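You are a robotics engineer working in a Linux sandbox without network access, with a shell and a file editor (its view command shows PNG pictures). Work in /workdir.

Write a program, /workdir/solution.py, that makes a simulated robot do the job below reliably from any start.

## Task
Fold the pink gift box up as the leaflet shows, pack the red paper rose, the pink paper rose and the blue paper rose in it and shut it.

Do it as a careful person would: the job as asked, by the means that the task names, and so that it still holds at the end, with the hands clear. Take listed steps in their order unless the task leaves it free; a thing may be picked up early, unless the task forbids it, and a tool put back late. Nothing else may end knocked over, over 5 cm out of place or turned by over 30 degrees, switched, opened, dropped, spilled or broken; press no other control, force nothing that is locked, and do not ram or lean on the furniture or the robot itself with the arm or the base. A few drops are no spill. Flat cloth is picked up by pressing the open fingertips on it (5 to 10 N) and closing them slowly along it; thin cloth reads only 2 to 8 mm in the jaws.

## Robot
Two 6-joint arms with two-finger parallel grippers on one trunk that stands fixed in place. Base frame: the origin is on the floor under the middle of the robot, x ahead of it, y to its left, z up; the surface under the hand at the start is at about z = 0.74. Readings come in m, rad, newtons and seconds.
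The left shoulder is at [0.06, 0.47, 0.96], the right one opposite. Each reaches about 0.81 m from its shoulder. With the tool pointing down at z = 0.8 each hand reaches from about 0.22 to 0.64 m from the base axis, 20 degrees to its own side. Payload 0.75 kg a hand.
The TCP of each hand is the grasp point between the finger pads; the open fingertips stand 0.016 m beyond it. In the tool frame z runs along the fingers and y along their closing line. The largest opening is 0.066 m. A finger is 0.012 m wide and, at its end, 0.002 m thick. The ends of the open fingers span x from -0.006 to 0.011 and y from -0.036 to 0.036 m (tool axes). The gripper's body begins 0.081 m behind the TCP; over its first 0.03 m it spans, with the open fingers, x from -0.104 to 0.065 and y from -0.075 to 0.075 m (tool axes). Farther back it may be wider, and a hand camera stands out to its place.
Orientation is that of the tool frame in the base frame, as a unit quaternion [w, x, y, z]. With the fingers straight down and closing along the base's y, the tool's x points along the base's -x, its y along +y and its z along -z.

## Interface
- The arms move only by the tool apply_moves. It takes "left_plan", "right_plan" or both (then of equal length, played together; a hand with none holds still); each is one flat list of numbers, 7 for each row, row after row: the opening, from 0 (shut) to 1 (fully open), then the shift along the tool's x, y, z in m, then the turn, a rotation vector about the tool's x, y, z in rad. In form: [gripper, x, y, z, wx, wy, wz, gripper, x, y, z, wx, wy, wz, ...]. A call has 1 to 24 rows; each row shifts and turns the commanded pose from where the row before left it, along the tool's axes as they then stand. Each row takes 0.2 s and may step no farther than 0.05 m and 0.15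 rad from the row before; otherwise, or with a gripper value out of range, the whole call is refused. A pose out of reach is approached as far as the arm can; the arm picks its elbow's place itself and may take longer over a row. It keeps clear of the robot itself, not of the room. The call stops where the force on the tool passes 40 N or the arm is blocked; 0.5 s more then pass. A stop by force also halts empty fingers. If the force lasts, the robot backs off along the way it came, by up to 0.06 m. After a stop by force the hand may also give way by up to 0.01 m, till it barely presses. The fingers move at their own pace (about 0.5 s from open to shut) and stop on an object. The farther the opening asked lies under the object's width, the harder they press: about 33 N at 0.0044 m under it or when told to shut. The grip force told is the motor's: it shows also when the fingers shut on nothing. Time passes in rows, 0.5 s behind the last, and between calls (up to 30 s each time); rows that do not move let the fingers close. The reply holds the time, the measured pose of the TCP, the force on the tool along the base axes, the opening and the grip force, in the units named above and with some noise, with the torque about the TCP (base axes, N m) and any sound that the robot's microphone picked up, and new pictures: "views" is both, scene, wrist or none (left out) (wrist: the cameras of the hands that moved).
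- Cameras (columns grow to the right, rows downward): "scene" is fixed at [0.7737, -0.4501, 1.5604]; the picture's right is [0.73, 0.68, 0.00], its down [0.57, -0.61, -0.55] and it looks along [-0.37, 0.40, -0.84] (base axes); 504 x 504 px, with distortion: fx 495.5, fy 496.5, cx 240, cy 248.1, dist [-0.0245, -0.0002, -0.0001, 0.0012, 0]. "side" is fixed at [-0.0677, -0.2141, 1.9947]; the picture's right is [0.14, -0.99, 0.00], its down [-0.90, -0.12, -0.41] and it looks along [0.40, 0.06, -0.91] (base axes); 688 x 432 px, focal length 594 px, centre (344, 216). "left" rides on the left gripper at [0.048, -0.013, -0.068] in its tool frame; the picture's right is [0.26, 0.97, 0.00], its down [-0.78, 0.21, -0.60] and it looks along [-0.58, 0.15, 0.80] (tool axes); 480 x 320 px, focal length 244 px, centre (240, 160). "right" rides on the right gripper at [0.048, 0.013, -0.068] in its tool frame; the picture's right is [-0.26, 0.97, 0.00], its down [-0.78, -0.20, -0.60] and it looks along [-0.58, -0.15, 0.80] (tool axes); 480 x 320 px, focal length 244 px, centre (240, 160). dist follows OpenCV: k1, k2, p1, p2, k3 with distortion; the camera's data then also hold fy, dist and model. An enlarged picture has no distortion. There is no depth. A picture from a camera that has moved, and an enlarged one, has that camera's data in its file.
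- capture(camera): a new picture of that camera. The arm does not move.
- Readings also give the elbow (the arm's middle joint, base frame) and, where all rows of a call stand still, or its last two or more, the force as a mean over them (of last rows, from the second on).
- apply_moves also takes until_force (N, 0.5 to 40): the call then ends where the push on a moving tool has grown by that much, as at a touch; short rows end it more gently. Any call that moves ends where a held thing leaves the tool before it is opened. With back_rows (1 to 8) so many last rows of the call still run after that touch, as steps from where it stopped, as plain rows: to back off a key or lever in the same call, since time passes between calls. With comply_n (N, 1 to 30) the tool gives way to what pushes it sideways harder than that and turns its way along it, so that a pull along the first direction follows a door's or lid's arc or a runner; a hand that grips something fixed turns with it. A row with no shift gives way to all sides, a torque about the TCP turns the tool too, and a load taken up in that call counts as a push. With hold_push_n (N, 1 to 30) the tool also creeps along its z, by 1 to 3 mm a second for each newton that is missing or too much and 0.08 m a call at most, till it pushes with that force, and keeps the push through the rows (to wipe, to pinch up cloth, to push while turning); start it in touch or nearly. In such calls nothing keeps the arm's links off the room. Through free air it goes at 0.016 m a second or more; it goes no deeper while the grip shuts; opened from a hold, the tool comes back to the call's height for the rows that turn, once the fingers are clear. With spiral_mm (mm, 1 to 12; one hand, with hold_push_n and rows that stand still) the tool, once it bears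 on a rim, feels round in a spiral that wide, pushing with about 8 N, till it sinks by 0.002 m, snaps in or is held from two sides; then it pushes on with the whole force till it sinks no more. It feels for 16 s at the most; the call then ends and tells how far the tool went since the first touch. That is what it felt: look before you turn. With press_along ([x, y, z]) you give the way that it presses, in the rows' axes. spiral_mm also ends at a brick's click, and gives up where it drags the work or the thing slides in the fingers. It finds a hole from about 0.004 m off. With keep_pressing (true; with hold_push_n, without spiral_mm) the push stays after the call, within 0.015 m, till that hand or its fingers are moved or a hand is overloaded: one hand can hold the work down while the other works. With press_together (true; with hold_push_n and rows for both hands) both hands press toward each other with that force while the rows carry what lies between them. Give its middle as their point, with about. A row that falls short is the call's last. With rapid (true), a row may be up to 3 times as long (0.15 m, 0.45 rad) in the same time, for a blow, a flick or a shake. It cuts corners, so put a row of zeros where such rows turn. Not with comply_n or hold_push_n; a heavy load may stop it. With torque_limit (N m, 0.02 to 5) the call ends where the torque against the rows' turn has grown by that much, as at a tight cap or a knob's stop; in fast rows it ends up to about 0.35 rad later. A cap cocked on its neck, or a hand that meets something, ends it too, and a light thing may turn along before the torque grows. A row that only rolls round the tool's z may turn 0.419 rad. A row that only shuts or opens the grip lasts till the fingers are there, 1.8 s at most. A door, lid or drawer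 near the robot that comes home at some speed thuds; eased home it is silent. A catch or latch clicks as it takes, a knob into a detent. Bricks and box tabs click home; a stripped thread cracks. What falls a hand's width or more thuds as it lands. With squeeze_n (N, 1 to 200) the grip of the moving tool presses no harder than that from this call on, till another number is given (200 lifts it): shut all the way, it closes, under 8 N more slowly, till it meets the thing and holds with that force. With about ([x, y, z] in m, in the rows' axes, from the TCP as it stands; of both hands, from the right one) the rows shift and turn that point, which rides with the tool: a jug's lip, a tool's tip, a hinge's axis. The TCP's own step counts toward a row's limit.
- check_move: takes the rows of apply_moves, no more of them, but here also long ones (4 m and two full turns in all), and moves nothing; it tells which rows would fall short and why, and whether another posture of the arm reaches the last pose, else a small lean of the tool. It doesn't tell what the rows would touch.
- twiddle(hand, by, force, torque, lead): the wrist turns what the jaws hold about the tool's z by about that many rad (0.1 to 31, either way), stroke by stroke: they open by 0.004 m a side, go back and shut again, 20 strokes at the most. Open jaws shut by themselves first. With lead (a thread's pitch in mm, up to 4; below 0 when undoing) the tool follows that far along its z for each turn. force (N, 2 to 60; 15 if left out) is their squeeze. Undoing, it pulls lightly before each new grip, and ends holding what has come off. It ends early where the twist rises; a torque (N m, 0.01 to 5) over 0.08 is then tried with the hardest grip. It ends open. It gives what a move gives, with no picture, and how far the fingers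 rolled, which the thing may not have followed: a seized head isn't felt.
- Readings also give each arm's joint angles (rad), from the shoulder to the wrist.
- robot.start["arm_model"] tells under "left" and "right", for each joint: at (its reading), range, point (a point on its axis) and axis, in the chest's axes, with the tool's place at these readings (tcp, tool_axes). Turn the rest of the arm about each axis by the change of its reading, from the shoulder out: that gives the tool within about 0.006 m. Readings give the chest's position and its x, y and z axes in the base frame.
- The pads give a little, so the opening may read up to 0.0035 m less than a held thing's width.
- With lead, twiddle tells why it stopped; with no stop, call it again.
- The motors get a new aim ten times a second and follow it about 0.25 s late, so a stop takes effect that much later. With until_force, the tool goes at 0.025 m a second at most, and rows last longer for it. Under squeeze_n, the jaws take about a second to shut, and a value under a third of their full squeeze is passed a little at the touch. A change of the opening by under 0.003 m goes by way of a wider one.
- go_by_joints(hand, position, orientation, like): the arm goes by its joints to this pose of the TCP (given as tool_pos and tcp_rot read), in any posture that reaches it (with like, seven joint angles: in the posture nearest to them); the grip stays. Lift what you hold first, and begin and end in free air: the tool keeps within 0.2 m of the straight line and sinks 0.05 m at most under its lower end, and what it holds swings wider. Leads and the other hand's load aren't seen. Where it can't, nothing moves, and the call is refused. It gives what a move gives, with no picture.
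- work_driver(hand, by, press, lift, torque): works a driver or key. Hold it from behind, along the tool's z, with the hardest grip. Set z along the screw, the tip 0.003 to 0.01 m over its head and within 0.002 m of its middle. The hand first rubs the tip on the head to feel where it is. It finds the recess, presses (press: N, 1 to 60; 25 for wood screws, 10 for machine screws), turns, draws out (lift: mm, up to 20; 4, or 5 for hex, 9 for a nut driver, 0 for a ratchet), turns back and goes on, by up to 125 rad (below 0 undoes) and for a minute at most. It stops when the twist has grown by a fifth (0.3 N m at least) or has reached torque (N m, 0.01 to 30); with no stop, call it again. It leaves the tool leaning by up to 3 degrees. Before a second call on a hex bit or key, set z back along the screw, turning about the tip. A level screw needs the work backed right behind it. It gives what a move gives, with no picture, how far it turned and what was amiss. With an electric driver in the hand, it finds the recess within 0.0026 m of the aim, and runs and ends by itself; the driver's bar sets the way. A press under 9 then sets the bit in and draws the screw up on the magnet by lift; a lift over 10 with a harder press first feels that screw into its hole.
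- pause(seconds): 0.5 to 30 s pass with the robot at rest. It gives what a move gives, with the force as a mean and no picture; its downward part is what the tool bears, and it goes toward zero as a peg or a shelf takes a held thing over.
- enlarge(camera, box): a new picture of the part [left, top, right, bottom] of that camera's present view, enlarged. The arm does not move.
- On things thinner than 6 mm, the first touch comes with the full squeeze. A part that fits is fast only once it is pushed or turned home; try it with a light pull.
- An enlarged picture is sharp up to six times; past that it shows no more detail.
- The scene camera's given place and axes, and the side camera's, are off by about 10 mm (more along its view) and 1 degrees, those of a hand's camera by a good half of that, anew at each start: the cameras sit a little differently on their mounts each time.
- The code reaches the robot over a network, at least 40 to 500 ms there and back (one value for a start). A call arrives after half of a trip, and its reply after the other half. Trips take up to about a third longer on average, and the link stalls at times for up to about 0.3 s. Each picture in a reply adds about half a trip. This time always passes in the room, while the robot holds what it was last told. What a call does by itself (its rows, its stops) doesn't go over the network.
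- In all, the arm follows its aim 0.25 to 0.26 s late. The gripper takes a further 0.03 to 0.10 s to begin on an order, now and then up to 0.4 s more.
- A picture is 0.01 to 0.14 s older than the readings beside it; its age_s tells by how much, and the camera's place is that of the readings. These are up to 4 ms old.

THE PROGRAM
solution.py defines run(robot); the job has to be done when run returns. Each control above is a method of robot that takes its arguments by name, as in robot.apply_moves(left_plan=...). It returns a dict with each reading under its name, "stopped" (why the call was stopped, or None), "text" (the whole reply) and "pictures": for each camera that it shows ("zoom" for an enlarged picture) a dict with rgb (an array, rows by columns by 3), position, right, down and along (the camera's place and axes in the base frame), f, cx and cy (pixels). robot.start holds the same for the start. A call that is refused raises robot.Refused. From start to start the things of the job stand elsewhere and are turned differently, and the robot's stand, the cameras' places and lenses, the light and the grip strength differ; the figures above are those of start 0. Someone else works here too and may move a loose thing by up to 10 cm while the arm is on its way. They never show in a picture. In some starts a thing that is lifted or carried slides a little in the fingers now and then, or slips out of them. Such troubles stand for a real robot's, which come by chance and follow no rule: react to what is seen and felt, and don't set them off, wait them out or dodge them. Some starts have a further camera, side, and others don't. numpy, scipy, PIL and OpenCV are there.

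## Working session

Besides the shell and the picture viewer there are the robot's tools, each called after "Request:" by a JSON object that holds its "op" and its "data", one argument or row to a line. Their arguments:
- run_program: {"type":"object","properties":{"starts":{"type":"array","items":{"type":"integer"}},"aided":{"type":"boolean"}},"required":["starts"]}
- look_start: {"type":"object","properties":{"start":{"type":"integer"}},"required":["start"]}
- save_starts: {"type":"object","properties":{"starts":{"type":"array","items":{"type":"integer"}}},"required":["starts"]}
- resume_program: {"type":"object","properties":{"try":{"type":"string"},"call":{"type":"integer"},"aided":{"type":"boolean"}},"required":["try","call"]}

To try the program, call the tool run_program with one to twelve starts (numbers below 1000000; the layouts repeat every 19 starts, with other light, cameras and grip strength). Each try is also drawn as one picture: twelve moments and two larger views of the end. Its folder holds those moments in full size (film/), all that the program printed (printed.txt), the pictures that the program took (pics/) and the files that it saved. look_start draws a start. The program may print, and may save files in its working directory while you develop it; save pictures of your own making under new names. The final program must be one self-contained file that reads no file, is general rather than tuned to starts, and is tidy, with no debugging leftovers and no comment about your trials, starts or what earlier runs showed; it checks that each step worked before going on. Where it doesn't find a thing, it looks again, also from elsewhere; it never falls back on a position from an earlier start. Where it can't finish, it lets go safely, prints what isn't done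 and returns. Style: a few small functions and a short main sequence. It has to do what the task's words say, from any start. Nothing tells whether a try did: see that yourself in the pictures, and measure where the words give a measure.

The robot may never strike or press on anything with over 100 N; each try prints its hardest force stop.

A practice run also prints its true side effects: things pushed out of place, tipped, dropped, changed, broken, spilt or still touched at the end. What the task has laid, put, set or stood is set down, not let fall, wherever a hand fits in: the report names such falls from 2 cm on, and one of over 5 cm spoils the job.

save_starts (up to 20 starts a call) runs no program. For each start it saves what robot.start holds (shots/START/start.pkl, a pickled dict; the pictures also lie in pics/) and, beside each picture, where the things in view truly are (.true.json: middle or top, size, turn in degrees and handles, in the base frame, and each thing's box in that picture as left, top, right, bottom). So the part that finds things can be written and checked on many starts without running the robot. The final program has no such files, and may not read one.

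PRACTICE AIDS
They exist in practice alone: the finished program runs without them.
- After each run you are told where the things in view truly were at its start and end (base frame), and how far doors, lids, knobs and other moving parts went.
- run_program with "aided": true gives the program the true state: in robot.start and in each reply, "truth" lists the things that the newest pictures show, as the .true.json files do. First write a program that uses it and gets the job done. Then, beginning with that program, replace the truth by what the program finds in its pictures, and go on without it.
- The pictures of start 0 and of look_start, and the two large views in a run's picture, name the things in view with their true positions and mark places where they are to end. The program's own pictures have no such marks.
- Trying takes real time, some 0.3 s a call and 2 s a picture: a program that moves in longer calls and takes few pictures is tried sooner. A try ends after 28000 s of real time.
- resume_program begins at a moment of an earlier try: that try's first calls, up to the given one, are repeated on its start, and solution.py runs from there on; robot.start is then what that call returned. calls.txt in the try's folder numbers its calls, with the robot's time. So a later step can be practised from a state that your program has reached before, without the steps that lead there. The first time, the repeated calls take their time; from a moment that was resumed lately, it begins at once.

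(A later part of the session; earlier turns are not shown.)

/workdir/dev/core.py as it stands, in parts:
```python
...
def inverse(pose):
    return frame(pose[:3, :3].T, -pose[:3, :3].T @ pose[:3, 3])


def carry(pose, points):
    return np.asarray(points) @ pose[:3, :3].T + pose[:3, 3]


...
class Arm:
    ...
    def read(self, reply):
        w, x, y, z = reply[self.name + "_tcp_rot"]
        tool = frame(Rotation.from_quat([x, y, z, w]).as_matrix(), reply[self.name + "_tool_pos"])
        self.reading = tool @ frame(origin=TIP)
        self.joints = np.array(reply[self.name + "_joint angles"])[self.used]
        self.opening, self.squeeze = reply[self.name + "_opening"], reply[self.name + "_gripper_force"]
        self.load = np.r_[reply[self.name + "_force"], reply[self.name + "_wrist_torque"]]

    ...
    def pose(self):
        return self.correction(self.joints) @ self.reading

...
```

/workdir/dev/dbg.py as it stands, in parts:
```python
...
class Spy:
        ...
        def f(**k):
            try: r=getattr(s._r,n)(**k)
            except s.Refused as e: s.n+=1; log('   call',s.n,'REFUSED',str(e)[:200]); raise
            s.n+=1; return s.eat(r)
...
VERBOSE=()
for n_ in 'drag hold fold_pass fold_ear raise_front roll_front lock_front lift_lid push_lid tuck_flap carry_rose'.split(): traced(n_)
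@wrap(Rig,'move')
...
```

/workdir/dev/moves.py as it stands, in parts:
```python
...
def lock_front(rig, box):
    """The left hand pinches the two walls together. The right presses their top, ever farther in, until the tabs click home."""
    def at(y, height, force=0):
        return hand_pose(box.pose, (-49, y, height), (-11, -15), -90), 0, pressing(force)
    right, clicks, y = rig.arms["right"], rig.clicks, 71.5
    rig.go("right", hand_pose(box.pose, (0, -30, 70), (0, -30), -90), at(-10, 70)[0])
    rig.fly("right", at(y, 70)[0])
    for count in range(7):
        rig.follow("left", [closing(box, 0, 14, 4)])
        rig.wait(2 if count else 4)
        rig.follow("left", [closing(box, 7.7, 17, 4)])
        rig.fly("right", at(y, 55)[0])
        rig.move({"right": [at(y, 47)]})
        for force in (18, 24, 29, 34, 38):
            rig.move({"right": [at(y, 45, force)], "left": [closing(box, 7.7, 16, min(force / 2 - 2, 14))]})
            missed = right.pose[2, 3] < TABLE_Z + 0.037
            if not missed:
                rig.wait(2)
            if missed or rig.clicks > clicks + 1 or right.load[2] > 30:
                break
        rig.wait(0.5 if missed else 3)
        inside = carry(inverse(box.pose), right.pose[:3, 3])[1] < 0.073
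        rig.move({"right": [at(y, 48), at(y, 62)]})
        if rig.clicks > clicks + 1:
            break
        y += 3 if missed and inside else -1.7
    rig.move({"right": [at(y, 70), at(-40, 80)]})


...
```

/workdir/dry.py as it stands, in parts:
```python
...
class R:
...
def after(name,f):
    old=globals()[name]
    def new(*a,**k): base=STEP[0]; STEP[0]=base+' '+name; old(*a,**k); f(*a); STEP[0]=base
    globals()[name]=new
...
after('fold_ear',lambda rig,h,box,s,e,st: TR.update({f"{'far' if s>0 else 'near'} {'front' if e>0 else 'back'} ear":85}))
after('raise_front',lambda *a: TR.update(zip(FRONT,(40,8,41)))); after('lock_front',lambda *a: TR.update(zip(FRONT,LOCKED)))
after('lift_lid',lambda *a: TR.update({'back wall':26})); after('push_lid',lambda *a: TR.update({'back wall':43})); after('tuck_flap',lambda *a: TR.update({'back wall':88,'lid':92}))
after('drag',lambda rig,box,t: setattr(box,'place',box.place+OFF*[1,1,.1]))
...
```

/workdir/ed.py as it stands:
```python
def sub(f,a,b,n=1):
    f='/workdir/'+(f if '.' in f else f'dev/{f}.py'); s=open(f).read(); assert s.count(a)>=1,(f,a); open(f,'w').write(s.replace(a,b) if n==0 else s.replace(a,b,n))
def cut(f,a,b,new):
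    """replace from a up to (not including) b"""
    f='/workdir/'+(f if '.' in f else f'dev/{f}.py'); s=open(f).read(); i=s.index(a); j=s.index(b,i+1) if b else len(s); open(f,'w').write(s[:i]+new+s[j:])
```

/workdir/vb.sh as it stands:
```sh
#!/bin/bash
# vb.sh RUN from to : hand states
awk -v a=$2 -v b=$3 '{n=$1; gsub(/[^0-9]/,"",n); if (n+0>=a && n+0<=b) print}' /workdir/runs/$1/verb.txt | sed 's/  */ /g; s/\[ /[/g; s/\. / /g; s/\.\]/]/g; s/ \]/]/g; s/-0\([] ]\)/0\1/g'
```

```bash
cd /workdir; cat > tmp/e.py <<'E'
exec(open('/workdir/ed.py').read())
sub('moves','''        inside = carry(inverse(box.pose), right.pose[:3, 3])[1] < 0.073
''','')
sub('moves','y += 3 if missed and inside else -1.7','y += 3 if missed else -1.7')
sub('dry.py',"def new(*a,**k): base=STEP[0]; STEP[0]=base+' '+name; old(*a,**k); f(*a); STEP[0]=base","def new(*a,**k): base=STEP[0]; STEP[0]=base+' '+name; r=old(*a,**k); f(*a); STEP[0]=base; return r")
sub('dry.py',"after('lift_lid'","after('roll_front',lambda *a: 0); after('release_front',lambda *a: 0)\nafter('lift_lid'")
sub('dbg','roll_front lock_front','roll_front lock_front release_front')
E
python3 tmp/e.py; python3 dry.py | grep -i "fail\|inner_wall\|reach\|q5" | cut -c1-150; sed 's/(40,8,41)/(46,36,73)/' dry.py > tmp/dry2.py; python3 tmp/dry2.py | grep -i "fail\|roll" | cut -c1-150; for o in "20 20 5" "-20 -20 -5" "20 -20 0" "-20 20 0"; do python3 dry.py $o | cut -c1-150; done
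```

```text
q5 18 inner_wall raise_front left [310. 104.  10.] z[ 0.1 -0.3 -0.9] x[-1.  -0.  -0.1] g0.4
('hands', 'inner_wall') -16 inner_wall lock_front right [284.  36.  45.] z[ 0.2  0.3 -0.9] x[-0.   1.   0.3] g0.0
('glue', (0.42, 0.175), 'inner_wall raise_front') 21 inner_wall raise_front left [310. 104.  10.] z[ 0.1 -0.3 -0.9] x[-1.  -0.  -0.1] g0.4
('pom', (0.42, 0.175), 'inner_wall raise_front') 13 inner_wall raise_front left [310. 104.  10.] z[ 0.1 -0.3 -0.9] x[-1.  -0.  -0.1] g0.4
('pom', (0.46, 0.175), 'inner_wall raise_front') 15 inner_wall raise_front left [310. 104.  10.] z[ 0.1 -0.3 -0.9] x[-1.  -0.  -0.1] g0.4
('glue', (0.42, 0.175), 'inner_wall roll_front') 9 inner_wall roll_front left [371. 100.  58.] z[-0.2 -0.2 -1. ] x[-1.   0.   0.2] g0.7
('glue', (0.42, 0.175), 'inner_wall roll_front') 14 inner_wall roll_front left [371.  37.  36.] z[-0.2 -0.4 -0.9] x[-1.   0.   0.2] g1.0
aim out of reach ['far_side fold_pass'] right [ 0.47267887 -0.06764734  0.73481767]
FAILED ['far_side fold_pass'] the right arm does not reach [ 0.474 -0.064  0.741]
FAILED ['back_ears'] the box could not be brought within reach of both hands
FAILED ['front_ears'] the box could not be brought within reach of both hands
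FAILED ['inner_wall'] the box could not be brought within reach of both hands
FAILED ['far_wing'] the box could not be brought within reach of both hands
FAILED ['near_wing'] the box could not be brought within reach of both hands
FAILED ['flap'] the box could not be brought within reach of both hands
FAILED ['back_wall'] the box could not be brought within reach of both hands

FAILED ['back_ears'] the box could not be brought within reach of both hands
FAILED ['front_ears'] the box could not be brought within reach of both hands
FAILED ['inner_wall'] the box could not be brought within reach of both hands
FAILED ['far_wing'] the box could not be brought within reach of both hands
FAILED ['near_wing'] the box could not be brought within reach of both hands
FAILED ['flap'] the box could not be brought within reach of both hands
FAILED ['back_wall'] the box could not be brought within reach of both hands

FAILED ['back_ears'] the box could not be brought within reach of both hands
FAILED ['front_ears'] the box could not be brought within reach of both hands
FAILED ['inner_wall'] the box could not be brought within reach of both hands
FAILED ['far_wing'] the box could not be brought within reach of both hands
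FAILED ['near_wing'] the box could not be brought within reach of both hands
FAILED ['flap'] the box could not be brought within reach of both hands
FAILED ['back_wall'] the box could not be brought within reach of both hands

FAILED ['back_ears'] the box could not be brought within reach of both hands
FAILED ['front_ears'] the box could not be brought within reach of both hands
FAILED ['inner_wall'] the box could not be brought within reach of both hands
FAILED ['far_wing'] the box could not be brought within reach of both hands
FAILED ['near_wing'] the box could not be brought within reach of both hands
FAILED ['flap'] the box could not be brought within reach of both hands
FAILED ['back_wall'] the box could not be brought within reach of both hands
```

```bash
cd /workdir; for p in "15 996" "3 1140" "7 1057"; do set -- $p; ./vb.sh 076_start$1 $(($2-8)) $2 | sed 's/m\[.*op/op/; s/|.*//' | tr '\n' ' '; echo; grep -A3 "\[$2\] carry" runs/076_start$1/log.txt | cut -c1-70; done; sed -n '/pack the roses/,/shut the lid/p' runs/076_start15/log.txt | grep carry; for o in "15 15 7" "15 15 -7" "21 0 0" "0 21 0"; do python3 dry.py $o | grep -v "could not be brought" | cut -c1-150; done
```

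```text
[988] l:[177.3 53.9 43.6] op66.0,0N  [989] l:[175.3 50.1 3.3] op66.0,0N  [990] l:[176.1 50.7 2.5] op48.7,0N  [991] w l:[176.3 50.2 3] op28.1,0N  [992] w l:[176.3 50.3 2.9] op4.1,0N  [993] w l:[176.3 50.1 2.8] op0.0,13N  [994] w l:[176.3 50 2.7] op0.0,13N  [995] l:[176.4 50 2.6] op46.3,0N  [996] l:[176.7 48.9 89.1] op46.3,0N  
[996] carry l red False [482.  -2.] [283. -94.] lean 24
[1000] see#98 l mf0.1 at [305. -52.  -1.] err [ 1.8 -0.8  0.3] 
[1004] sight red[552. -41.]e1
[1018] carry r red True [552. -41.] [480.   0.] lean 42
[1132] l:[272.8 156.6 46.1] op65.2,0N  [1133] l:[275.2 157.9 5.3] op65.2,0N  [1134] l:[274.8 158.3 2.9] op48.0,0N  [1135] w l:[274.9 158.6 3] op32.7,0N  [1136] w l:[274.8 159.3 3.3] op17.8,0N  [1137] w l:[273.7 159.9 1.9] op0.0,0N  [1138] w l:[273.9 159.8 2.3] op0.0,0N  [1139] l:[274.7 159.4 2.9] op46.3,0N  [1140] l:[277.6 156.6 95.2] op46.3,0N  
[1140] carry l blue False [572. 106.] [279. -34.] lean 12
[1144] see#108 l mf0.4 at [302. -53.   1.] err [10.3 -4.4 -0.4] 
[1148] sight blue[642. 167.]e16
[1161] carry l blue True [642. 167.] [282. -34.] lean 24
[1049] l:[43.9 312.9 47] op65.1,0N  [1050] l:[47.3 313.1 8.7] op65.1,0N  [1051] l:[44.6 310.7 5.1] op49.8,0N  [1052] w l:[43.4 311.4 4.7] op34.1,0N  [1053] w l:[44.2 312.3 4.6] op16.5,0N  [1054] w l:[44.2 311.7 4.5] op0.1,8N  [1055] w l:[43.9 311.8 4.4] op0.1,8N  [1056] l:[44.1 312 4.4] op46.4,0N  [1057] l:[46.3 309.6 98.9] op46.4,0N  
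[1057] carry l blue False [355. 260.] [285. -31.] lean 12
[1061] see#99 l mf0.1 at [306. -50.  -1.] err [5.8 0.4 0.1] 
[1065] sight blue[324. 171.]e5
[1077] carry l blue True [324. 171.] [286. -29.] lean 12
[976] carry r red True [531. -82.] [480.   0.] lean 34
[996] carry l red False [482.  -2.] [283. -94.] lean 24
[1018] carry r red True [552. -41.] [480.   0.] lean 42
[1041] carry l red True [481.  -2.] [283. -96.] lean 24
[1062] carry l pink True [452. 167.] [324. -64.] lean 12
[1082] carry l blue True [500.  91.] [285. -32.] lean 12
FAILED ['far_side fold_pass'] the right arm does not reach [ 0.468 -0.06   0.741]
```

```bash
cd /workdir && wc -l dev/{core,vision,box,cal,roses,moves,steps,main,dbg}.py && cat mk.sh sum.sh
```

```text
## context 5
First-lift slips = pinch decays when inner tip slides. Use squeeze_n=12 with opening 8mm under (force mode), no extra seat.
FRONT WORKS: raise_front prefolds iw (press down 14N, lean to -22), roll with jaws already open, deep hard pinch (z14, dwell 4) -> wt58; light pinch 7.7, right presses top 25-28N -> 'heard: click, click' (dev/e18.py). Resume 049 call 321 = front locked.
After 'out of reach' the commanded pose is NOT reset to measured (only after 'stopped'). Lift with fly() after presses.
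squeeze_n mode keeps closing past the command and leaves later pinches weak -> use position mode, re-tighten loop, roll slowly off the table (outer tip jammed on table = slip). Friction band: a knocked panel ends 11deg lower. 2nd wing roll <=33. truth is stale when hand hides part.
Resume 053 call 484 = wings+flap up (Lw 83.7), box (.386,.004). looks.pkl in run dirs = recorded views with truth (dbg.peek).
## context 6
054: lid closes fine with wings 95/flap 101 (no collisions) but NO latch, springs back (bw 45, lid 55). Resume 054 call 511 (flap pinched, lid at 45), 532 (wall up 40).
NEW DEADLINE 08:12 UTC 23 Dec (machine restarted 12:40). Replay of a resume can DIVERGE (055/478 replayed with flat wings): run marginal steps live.
run_program runs starts in PARALLEL (sim 1.45x faster than real); reply costs ~900 tokens per start. Small grip changes don't drop a held rose.
  414 dev/core.py
  101 dev/vision.py
  192 dev/box.py
  168 dev/cal.py
  219 dev/roses.py
  336 dev/moves.py
  153 dev/steps.py
   57 dev/main.py
  148 dev/dbg.py
 1788 total
#!/bin/bash
# mk.sh experiment [run-number call]
cd /workdir; cat $(cat dev/PARTS) dev/dbg.py dev/$1.py > solution.py
if [ -n "$3" ]; then python3 - <<P
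import pickle,glob
f=open(glob.glob('runs/$2/snaps.pkl')[0],'rb'); got=None
try:
    while True:
        d=pickle.load(f)
        if d['n']==$3: got=d
except EOFError: pass
assert got; pickle.dump(got,open('tmp/state.pkl','wb'))
P
echo "BLOB='$(base64 -w0 tmp/state.pkl)'" >> solution.py
fi
python3 -c "import ast;ast.parse(open('solution.py').read())"; python3 -m pyflakes solution.py 2>/dev/null | grep -v "redefinition\|imported but"
#!/bin/bash
# sum.sh RUN : one short report per start
for d in /workdir/runs/$1_start*; do echo "--- $(basename $d): $(grep -c STOPPED $d/log.txt) stops; $(grep '^==' $d/log.txt | awk '{gsub(/[][]/,"",$2); printf "%s ", $2}')"; grep "MOVED\|EXC\|FAILED\|DONE\|False\|REFUSED\|thud" $d/log.txt | cut -c1-${2:-230} | head -${3:-7}; done
```

```bash
cd /workdir && cat dev/steps.py
```

```text
# ---------------------------------------------------------------- the steps

LOCKED = (90, 81, 99)       # the angles of front wall, wall top and inner wall with the tabs in their slots
# hand, middle of the crease, its spin, the panel's depth, the angle to bend it to, the most roll, the angle that is enough
RAISING = {
    "far side": ("right", (71.5, 0), 90, 43.2, 168, 33, 89),
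    "near side": ("right", (-71.5, 0), -90, 43.2, 168, 33, 89),
    "inner wall": ("left", (0, 123), 90, 44, 148, 23, 12),
    "far wing": ("right", (68, -203), 90, 34.4, 170, 38, 96),
    "near wing": ("right", (-68, -203), -90, 34.4, 170, 33, 96),
    "flap": ("right", (0, -262.7), 90, 34.2, 108, 38, 53),
}


def settle(rig, box, place, slack=0.012):
    """Drags the box until it lies at this place. Tells whether it had to be moved."""
    for count in range(8):
        way = box.place - place
        if np.linalg.norm(way[:2]) < slack and abs(way[2]) < 6 * slack:
            return count > 0
        drag(rig, box, place)
        observe(rig, box, "right", (0, -20), distance=310)
        slack += 0.001
    raise Failed("the box could not be brought within reach of both hands")


def lay_out(rig, box):
    """Drags the flat blank to where it is folded, and calibrates the arms anew there."""
    observe(rig, box, "right", (0, -30), distance=330)
    if settle(rig, box, SIDES_PLACE):
        calibrate(rig, box)


def raise_panel(rig, box, name, place):
    hand, crease, spin, depth, top, most_roll, enough = RAISING[name]
    ears = [ear for ear in EARS if PANELS[ear][0] == name]
    full_passes = lifts = 0
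    for _ in range(20):
        observe(rig, box, hand, np.multiply(crease, 0.9), [name, *ears] if box.angles[name] > 50 else [name])
        angle = box.angles[name] if box.angles[name] > 4 else 0
        if angle > enough - 2 * full_passes + 2 * (full_passes > 0):
            return
        settle(rig, box, place, 0.022 if ears else 0.014)
        fold_pass(rig, hand, box.pose @ frame(about(2, PANELS[name][2]), np.r_[crease, 0] * MM), spin, depth, angle, top, most_roll, lifts)
        lifts += angle < 8
        full_passes += angle > 0.75 * enough
    raise Failed(f"the {name} does not stay up")


def fold_ears(rig, box, end):
    """One hand holds the box down at its other end while the other folds both ears in."""
    worker, holder, held, sign = ("left", "right", (0, -140), 1) if end == "front" else ("right", "left", (0, 100), -1)
    settle(rig, box, FRONT_PLACE)
    hold(rig, holder, box, held, 20)
    for side, x in SIDES.items():
        ear = f"{side} {end} ear"
        for count in range(4):
            observe(rig, box, worker, (62 * x, 80 * sign), [ear, side + " side"], guesses=[[85]] * min(count, 1))
            if box.angles[ear] > 68:
                break
            fold_ear(rig, worker, box, x, sign, box.angles[ear])
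        else:
            raise Failed(f"the {ear} does not stay in")
    let_go(rig, holder)


def fold_front(rig, box):
    """The front wall goes up; wall top and inner wall are rolled in until their tabs sit in the slots."""
    raise_panel(rig, box, "inner wall", FRONT_PLACE)
    guesses = ()
    for _ in range(14):
        observe(rig, box, "left", (0, 80), FRONT, guesses=guesses)
        holding = rig.arms["right"].push.any()
        if box.angles["front wall"] > 72:
            box.angles.update(zip([*FRONT, "far front ear", "near front ear"], (*LOCKED, 90, 90)))
            return holding and let_go(rig, "right")
        if not holding:
            settle(rig, box, FRONT_PLACE, 0.009)
            hold(rig, "right", box, (0, -30), 30)
        elif box.angles["front wall"] < 22:
            raise_front(rig, box)
            guesses = (40, 8, 41), (0, 5, 45)
        else:
            if roll_front(rig, box):
                lock_front(rig, box)
            release_front(rig, box)
            guesses = LOCKED, (52, 36, 75), (52, 12, 75)
    raise Failed("the front wall does not lock")


def raise_back_wall(rig, box):
    """Lifts the back wall by the lid and pushes it upright, so that it stays half up."""
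    if box.angles["back wall"] < 15:
        settle(rig, box, LID_PLACE)
    hold(rig, "left", box, (0, -30), 30)
    observe(rig, box, "right", (0, -220), ["flap"])
    for _ in range(5):
        if box.angles["back wall"] > 36:
            return let_go(rig, "left")
        if box.angles["back wall"] < 19:
            lift_lid(rig, box)
        else:
            push_lid(rig, box, 0)
            rig.wait(5)
            rig.move({"right": [pushing_lid(box, wall, 6, 18) for wall in (80, 70, 60, 48)] + [pushing_lid(box, 45, 3, 18, 20)]})
            rig.go("right", rig.arms["right"].goal @ frame(origin=(0, 0, -0.07)))
        observe(rig, box, "right", (0, -130), LID, 350, [(28, 0), (43, 0)])
    raise Failed("the back wall does not stay up")


def packed(rig, room, box):
    """Looks into the box and gives the places there (mm) of the roses that are in it."""
    room.roses.update(roses_in(observe(rig, box, "left", (0, -10), distance=300)))
    places = {colour: carry(inverse(box.pose), np.r_[place, TABLE_Z])[:2] / MM for colour, place in room.roses.items()}
    return {colour: place for colour, place in places.items() if np.abs(place).max() < 66}


def free_slot(taken):
    """The first place in the box with room for a rose and the fingers beside it, or else the roomiest."""
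    def margin(slot):
        return min([0] + [np.linalg.norm(np.add(slot, (x, 0)) - place) - least for place in taken for x, least in ((0, 44), (27, 25), (-27, 25))])
    return max(SLOTS, key=margin)


def pack_roses(rig, room, box):
    for _ in range(12):
        inside = packed(rig, room, box)
        if len(inside) == len(ROSES):
            return
        colour = next(colour for colour in ROSES if colour not in inside)
        sight_rose(rig, room, colour)
        clearance, start, _, lean = first_grasp(rig, room, box, colour, room.roses[colour], ["left"], LEANS[:2])
        if clearance < 0:
            move_rose(rig, room, box, colour, [(box.points(), 0.06)])
            continue
        slot = carry(box.pose, np.r_[free_slot(inside.values()), 0] * MM)[:2]
        carry_rose(rig, "left", room, box, colour, start, rose_pose(slot, lean, 90 + np.degrees(box.place[2]), 7 + CARD), 0.066)
    raise Failed("not all roses are in the box")


def shut_lid(rig, box):
    for _ in range(5):
        hold(rig, "left", box, (45, 73), 38, 46.5, pressing(24, -3 * box.pose[:2, 1]))
        observe(rig, box, "right", (0, -110), LID, 360)
        push_lid(rig, box, 60)
        tuck_flap(rig, box)
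        rig.wait(5)
        observe(rig, box, "left", (0, -20), LID, 360, [(88, 92), (52, 40)])
        if box.angles["back wall"] > 78 and box.angles["back wall"] + box.angles["lid"] > 173:
            return
    raise Failed("the lid does not stay shut")
```

```bash
cd /workdir && cat dev/core.py
```

```text
"""Folds the pink gift box as its leaflet shows, packs the three paper roses and shuts it."""
import re
from contextlib import suppress
from copy import copy
from itertools import product

import cv2
import numpy as np
from scipy.ndimage import distance_transform_edt, map_coordinates
from scipy.optimize import least_squares
from scipy.spatial.transform import Rotation

MM = 0.001
HANDS = {"left": 1, "right": -1}          # with the sign of their side
TABLE_Z = 0.74
FULL_OPENING = 0.066
TIP = np.array([3.2, 0.0, 16.0]) * MM     # middle of the shut fingertips, tool frame
DOWN = np.diag([-1.0, 1.0, -1.0])         # the tool's axes with the fingers straight down


class Failed(Exception):
    """A step could not be done."""


# ---------------------------------------------------------------- geometry

def turn(vector):
    """Rotation matrix of a rotation vector."""
    return cv2.Rodrigues(np.asarray(vector, float))[0]


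def turn_vector(matrix):
    return Rotation.from_matrix(matrix).as_rotvec()


def about(axis, degrees):
    """Rotation matrix about x, y or z (0, 1, 2)."""
    return turn(np.eye(3)[axis] * np.radians(degrees))


def frame(rotation=np.eye(3), origin=(0, 0, 0)):
    result = np.eye(4)
    result[:3, :3], result[:3, 3] = rotation, origin
    return result


def twist(six):
    return frame(turn(six[:3]), six[3:])


def untwist(pose):
    return np.r_[turn_vector(pose[:3, :3]), pose[:3, 3]]


def pivot(point, vector):
    """Frame that turns about an axis through a point."""
    rotation = turn(vector)
    return frame(rotation, point - rotation @ point)


def inverse(pose):
    return frame(pose[:3, :3].T, -pose[:3, :3].T @ pose[:3, 3])


def carry(pose, points):
    return np.asarray(points) @ pose[:3, :3].T + pose[:3, 3]


def unit(vectors):
    vectors = np.asarray(vectors, float)
    return vectors / (np.linalg.norm(vectors, axis=-1, keepdims=True) + 1e-12)


def gap(start, end):
    """Shift and turn (base axes) that lead from one pose to another."""
    return np.r_[end[:3, 3] - start[:3, 3], turn_vector(end[:3, :3] @ start[:3, :3].T)]


def heading(degrees):
    return np.array([np.cos(np.radians(degrees)), np.sin(np.radians(degrees))])


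def planar(x, y, angle=0.0):
    """Frame on the table."""
    return frame(turn([0, 0, angle]), (x, y, TABLE_Z))


def hand_pose(ground, point, lean=(0, 0), spin=0):
    """Fingertip pose at a point (mm) of a frame on the table; the wrist leans toward its X and Y by these degrees."""
    tilt = turn(np.radians([-lean[1], lean[0], 0]))
    return ground @ frame(tilt @ about(2, spin) @ DOWN, np.array(point, float) * MM)


def camera_frame(picture):
    axes = Rotation.from_matrix(np.c_[picture["right"], picture["down"], picture["along"]])
    return frame(axes.as_matrix(), picture["position"])


def lifted(pose, height):
    return frame(origin=(0, 0, height)) @ pose


def at_least(pose, height):
    """The pose, lifted to this height over the table if it is lower."""
    return lifted(pose, max(0, TABLE_Z + height - pose[2, 3]))


def nudged(pose, six):
    return frame(turn(six[3:]) @ pose[:3, :3], pose[:3, 3] + six[:3])


# ---------------------------------------------------------------- arms

STIFFNESS = np.array([50.0, 320, 240, 45, 110, 20])          # of the joints, N m per rad
STICTION = np.array([2.5, 12, 5.5, 3, 5, 3]) * 1e-3          # by how much a moving joint trails, rad
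MOST_TRIM = np.array([0.008, 0.008, 0.012, 0.025, 0.025, 0.025])
NO_PUSH = np.zeros(6)


def pressing(force, along=(0, 0)):
    return np.r_[along, -force, 0, 0, 0.0]


class Arm:
    """Kinematics of one arm. Its poses are those of the point between the fingertips."""

    def __init__(self, start, name):
        model = start["arm_model"][name]
        self.name = name
        self.used = [i for i, (low, high) in enumerate(model["range"]) if high > low]
        chest = np.array(start["chest position"])
        self.points = np.array(model["point"])[self.used] + chest
        self.axes = unit(np.array(model["axis"])[self.used])
        self.zero = np.array(model["at"])[self.used]
        self.limits = np.array(model["range"])[self.used] + [0.06, -0.06]
        self.limits[2, 0] = 0.3         # the elbow stays bent
        axes = Rotation.from_matrix(np.array(model["tool_axes"]).T).as_matrix()
        self.home = frame(axes, model["tcp"] + chest) @ frame(origin=TIP)
        self.errors = np.zeros(18)      # of the joints' zeros, the arm's foot and the camera's mount
        self.trim = np.zeros(6)         # by how much it hangs off its aim
        self.adrift = False             # whether its commanded pose is in doubt
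        self.parked = False
        self.read(start)
        self.rest()
        self.aim = frame(DOWN, self.reading[:3, 3])
        self.camera = inverse(self.reading) @ camera_frame(start["pictures"][name])
        self.grip = min(1.0, self.opening / FULL_OPENING)

    def read(self, reply):
        w, x, y, z = reply[self.name + "_tcp_rot"]
        tool = frame(Rotation.from_quat([x, y, z, w]).as_matrix(), reply[self.name + "_tool_pos"])
        self.reading = tool @ frame(origin=TIP)
        self.joints = np.array(reply[self.name + "_joint angles"])[self.used]
        self.opening, self.squeeze = reply[self.name + "_opening"], reply[self.name + "_gripper_force"]
        self.load = np.r_[reply[self.name + "_force"], reply[self.name + "_wrist_torque"]]

    def rest(self):
        """The commanded pose has become the measured one."""
        self.aim, self.goal, self.push = self.reading, self.pose, NO_PUSH
        planned = self.solve(self.reading, self.joints)
        self.planned, self.heading = self.joints if planned is None else planned, np.zeros(6)

    def learn(self, miss):
        """Later moves make up for this miss (shift and turn from the goal)."""
        trim = np.clip(self.trim - miss, -MOST_TRIM, MOST_TRIM)
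        miss, self.trim = self.trim - trim, trim
        with suppress(Failed):
            self.goal, self.planned = nudged(self.goal, miss), self.reach(nudged(self.goal, miss), self.planned)[1]

    def correct(self, errors):
        self.errors = errors
        self.goal = self.true_pose(self.planned)

    def links(self, joints):
        result = [np.eye(4)]
        for point, axis, angle in zip(self.points, self.axes, joints - self.zero):
            result.append(result[-1] @ pivot(point, axis * angle))
        return result

    def correction(self, joints, errors=None):
        """Frame that takes what is read at these joint angles to where it truly is."""
        errors = self.errors if errors is None else errors
        foot = frame(origin=self.points[1]) @ twist(errors[6:12]) @ frame(origin=-self.points[1])
        return foot @ self.links(joints + errors[:6])[-1] @ inverse(self.links(joints)[-1])

    @property
    def pose(self):
        return self.correction(self.joints) @ self.reading

    def forward(self, joints):
        """The pose at these joint angles, and its slope."""
        links = self.links(joints)
        pose = links[-1] @ self.home
        axes = np.array([link[:3, :3] @ axis for link, axis in zip(links, self.axes)])
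        points = np.array([carry(link, point) for link, point in zip(links, self.points)])
        return pose, np.c_[np.cross(axes, pose[:3, 3] - points), axes].T

    def true_pose(self, joints):
        return self.correction(joints) @ self.forward(joints)[0]

    def solve(self, pose, joints):
        """Joint angles near the given ones at which the arm reads this pose, or None."""
        for _ in range(40):
            now, slope = self.forward(joints)
            miss = gap(now, pose)
            if np.abs(miss).max() < 1e-4:
                return joints
            step = np.linalg.solve(slope.T @ slope + 1e-5 * np.eye(6), slope.T @ miss)
            joints = np.clip(joints + step / max(1, np.abs(step).max() / 0.3), *self.limits.T)
        return joints if np.abs(miss).max() < 1e-3 else None

    def reach(self, pose, joints):
        """What the arm reads at a true pose, and its joint angles there."""
        for _ in range(2):
            reading = inverse(self.correction(joints)) @ pose
            joints = self.solve(reading, joints)
            if joints is None:
                raise Failed(f"the {self.name} arm does not reach {np.round(pose[:3, 3], 3)}")
        return reading, joints

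    @property
    def untwisted(self):
        return np.r_[self.planned[:2], max(0.7, self.planned[2]), 0, 1, 0]

    def posture(self, pose, near=None):
        """Joint angles for a true pose, near the given ones or with the wrist untwisted; None if it is out of reach."""
        try:
            return self.reach(pose, self.untwisted if near is None else near)[1]
        except Failed:
            return None

    def between(self, first, last, count=4):
        """Poses on the way from one set of joint angles to another."""
        return [self.true_pose(joints) for joints in np.linspace(first, last, count + 2)[1:-1]]

    def ease(self, pose, near=None):
        """1 where wrist and elbow are well bent at this pose, so that the arm can move on in any direction; else less."""
        joints = self.posture(pose, near)
        return -9 if joints is None else min(1, joints[4] / 0.3, joints[2] / 0.6)

    def row(self, pose, grip, push):
        """Plans a row to a true pose, allowing for the joints' friction and for how they give under the push."""
        reading, joints = self.reach(pose, self.planned)
        change = 0.6 if push[2] < -15 else 2
        self.heading = np.clip(self.heading + np.clip((joints - self.planned) / 0.002, -change, change), -1, 1)
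        slope = self.forward(joints)[1]
        friction = np.linalg.solve(slope @ slope.T + 1e-6 * np.eye(6), slope @ (STICTION * STIFFNESS * self.heading))
        friction[2] *= np.clip(1 + push[2] / 15, 0, 1)
        aim = nudged(reading, slope @ (slope.T @ (friction + push) / STIFFNESS) + self.trim)
        move = untwist(frame(origin=TIP) @ inverse(self.aim) @ aim @ frame(origin=-TIP))
        move /= max(1, np.linalg.norm(move[:3]) / 0.149, np.linalg.norm(move[3:]) / 0.049)
        self.aim = self.aim @ frame(origin=-TIP) @ twist(move) @ frame(origin=TIP)
        self.goal, self.grip, self.push, self.planned = pose, grip, push, joints
        return [float(np.clip(grip, 0, 1)), *move[3:], *move[:3]]


class Rig:
    """Moves the arms along true poses and takes pictures with true camera poses."""

    def __init__(self, robot):
        self.robot = robot
        self.arms = {hand: Arm(robot.start, hand) for hand in HANDS}
        self.reply, self.clicks = robot.start, 0

    def note(self, reply):
        self.reply = reply
        self.clicks += reply["text"].count("click")
        for arm in self.arms.values():
            arm.read(reply)

    def rows(self, paths, step, swing):
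        """Cuts paths of (pose, grip, push) into rows, each with the arm's state after it and its leg of the path."""
        arms = {hand: copy(self.arms[hand]) for hand in paths}
        rows = {hand: [] for hand in paths}
        for leg, goals in enumerate(zip(*paths.values())):
            starts = [copy(arm) for arm in arms.values()]
            ways = [gap(start.goal, goal[0]) for start, goal in zip(starts, goals)]
            count = int(max(max(np.linalg.norm(way[:3]) / step, np.linalg.norm(way[3:]) / swing,
                                np.linalg.norm(goal[2][:3] - start.push[:3]) / 8)
                            for start, way, goal in zip(starts, ways, goals)) + 0.95) or 1
            for hand, start, way, (_, grip, push) in zip(paths, starts, ways, goals):
                for share in np.arange(1, count + 1) / count:
                    row = arms[hand].row(nudged(start.goal, way * share), start.grip + (grip - start.grip) * share,
                                         start.push + (push - start.push) * share)
                    rows[hand].append((row, copy(arms[hand]), leg))
        for hand in paths:      # the fingers are quicker than the arm: they keep a row behind
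            grips = [self.arms[hand].grip] + [row[0] for row, _, _ in rows[hand]]
            for grip, (row, _, _) in zip(grips, rows[hand][:-1]):
                row[0] = grip
        return rows

    def move(self, paths, step=0.03, swing=0.1, **options):
        """Plays the paths together. Tells whether they ran to their end."""
        rows = self.rows(paths, step, swing)
        for first in range(0, len(next(iter(rows.values()))), 24):
            parts = {hand: rows[hand][first:first + 24] for hand in rows}
            plans = {hand + "_plan": [float(x) for row, *_ in part for x in row] for hand, part in parts.items()}
            reply = self.robot.apply_moves(**plans, **options)
            short = re.search(r"out of reach.*?row (\d+)", reply["text"])
            stop = re.search(r"in row (\d+)", reply["stopped"] or "") or short
            for hand, part in parts.items():
                row, state, leg = part[min(int(stop[1]), len(part)) - 1 if stop else -1]
                vars(self.arms[hand]).update(vars(state), grip=row[0], parked=False)
            self.note(reply)
            if reply["stopped"]:
                self.recover([hand for hand in HANDS if hand not in paths])
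            elif short:
                for hand in paths:
                    self.anchor(hand)
            if reply["stopped"] or short:
                self.stop, self.leg = reply["stopped"] or "", leg
                return False
        return True

    def recover(self, idle):
        """A stop lets both arms rest where they are; an idle hand that was pressing presses again."""
        pushes = {hand: self.arms[hand].push for hand in idle}
        for arm in self.arms.values():
            arm.rest()
            arm.adrift = True
        for hand, push in pushes.items():
            if push.any():
                self.go(hand, self.arms[hand].pose, push=push)

    def anchor(self, hand):
        """After a stop or a row that fell short the commanded pose is in doubt, so it is set anew to where the hand is."""
        arm, place = self.arms[hand], [self.reply[hand + name] for name in ("_tool_pos", "_tcp_rot", "_joint angles")]
        arm.rest()
        try:
            self.note(self.robot.go_by_joints(hand=hand, position=place[0], orientation=place[1], like=place[2]))
            arm.adrift, arm.trim = False, np.array([0, 0, 0.005, 0, 0, 0])
        except self.robot.Refused:
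            arm.adrift = True

    def follow(self, hand, path, **options):
        """Like move, but goes on where the call ended only because the card no longer pressed on the fingers."""
        for _ in range(5):
            if self.move({hand: path}, **options):
                return True
            if "left the tool" not in self.stop:
                break
            pose, _, push = path[self.leg]
            path = [(pose, self.arms[hand].grip, push)] + path[self.leg:]
        return False

    def go(self, hand, *poses, grip=None, push=NO_PUSH, **options):
        grip = self.arms[hand].grip if grip is None else grip
        return self.move({hand: [(pose, grip, push) for pose in poses]}, **options)

    def fly(self, hand, *poses, **options):
        """A move through free air, which also tells how far the arm hangs off its goal."""
        arm = self.arms[hand]
        if self.go(hand, *poses, **options):
            miss = gap(arm.goal, arm.pose)
            arm.adrift |= np.linalg.norm(miss[:3] * [1, 1, 0.6]) > 0.015
            arm.learn(miss)
        elif "left the tool" not in self.stop and np.linalg.norm(gap(arm.pose, poses[-1])[:3]) > 0.015:
            raise Failed(f"the way of the {hand} hand is blocked")

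    def travel(self, hand, pose, height=0.075, **options):
        """Up to this height over the table or more, across (by way of the joints if the wrist has far to turn) and down."""
        arm = self.arms[hand]
        ways = [(level, at_least(arm.goal, level), at_least(pose, level))
                for level in np.linspace(max(height, arm.goal[2, 3] - TABLE_Z, pose[2, 3] - TABLE_Z), height, 4)]
        level, start, end = max(ways, key=lambda way: arm.ease(way[1], arm.planned) + arm.ease(way[2]))
        first, last = arm.reach(start, arm.planned)[1], arm.reach(end, arm.untwisted)[1]
        between = arm.between(first, last) if np.abs(last - first)[3:].max() > 1 else []
        if np.abs(gap(start, end)).max() > 0.02:
            self.fly(hand, start, *(at_least(middle, level - 0.01) for middle in between), end, **options)
        if arm.adrift:
            self.anchor(hand)
            self.fly(hand, end, **options)
        if np.abs(gap(arm.goal, pose)).max() > 0.002:
            self.fly(hand, pose, **options)

    def park(self, hand):
        if not self.arms[hand].parked:
            self.travel(hand, frame(DOWN, (0.3, 0.36 * HANDS[hand] - 0.06, 0.98)), grip=1, squeeze_n=200)
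            self.arms[hand].parked = True

    def hop(self, hand, pose, height=0.075, **options):
        """Travels to a pose. The other hand makes room first, unless it is holding the box down."""
        for other, arm in self.arms.items():
            if other != hand and not arm.push.any():
                self.park(other)
        self.travel(hand, pose, height, **options)

    def insist(self, goals, leads):
        """Brings the hands to their goals against a force that yields: each aim leads its hand by as much as that lags."""
        for _ in range(4):
            self.move({hand: [(frame(origin=leads[hand]) @ pose, *rest)] for hand, (pose, *rest) in goals.items()}, step=0.008)
            lags = {hand: gap(self.arms[hand].pose, pose)[:3] * [1, 1, not push.any()] for hand, (pose, _, push) in goals.items()}
            if np.linalg.norm(list(lags.values()), axis=1).max() < 0.003:
                break
            for hand, lag in lags.items():
                leads[hand] = np.clip(leads[hand] + lag, -0.02, 0.02)

    def wait(self, seconds):
        self.note(self.robot.pause(seconds=seconds))

    def look(self, hand, point, distance, lean, spin=0, least=0.11):
        """Takes a picture that shows a point of the table just above the fingertips."""
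        arm = self.arms[hand]
        spot = carry(arm.camera, unit([0, -0.3, 1]) * distance * MM)
        homeward = np.r_[unit(arm.points[0, :2] - point[:2]), 0]
        for nearer, share in product((0, 0.03, 0.06, 0.09), (1, 0.75, 0.5, 0.25, 0)):
            pose = hand_pose(planar(*point[:2]), homeward * nearer / MM, np.multiply(lean, share), spin) @ frame(origin=-spot)
            if arm.ease(at_least(pose, least)) == 1:
                break
        else:
            raise Failed(f"the {hand} hand cannot look at {np.round(point[:2], 3)}")
        self.hop(hand, at_least(pose, least), grip=1, squeeze_n=200)
        self.wait(0.6)
        return View(self.robot.capture(camera=hand)["pictures"][hand], arm)
```

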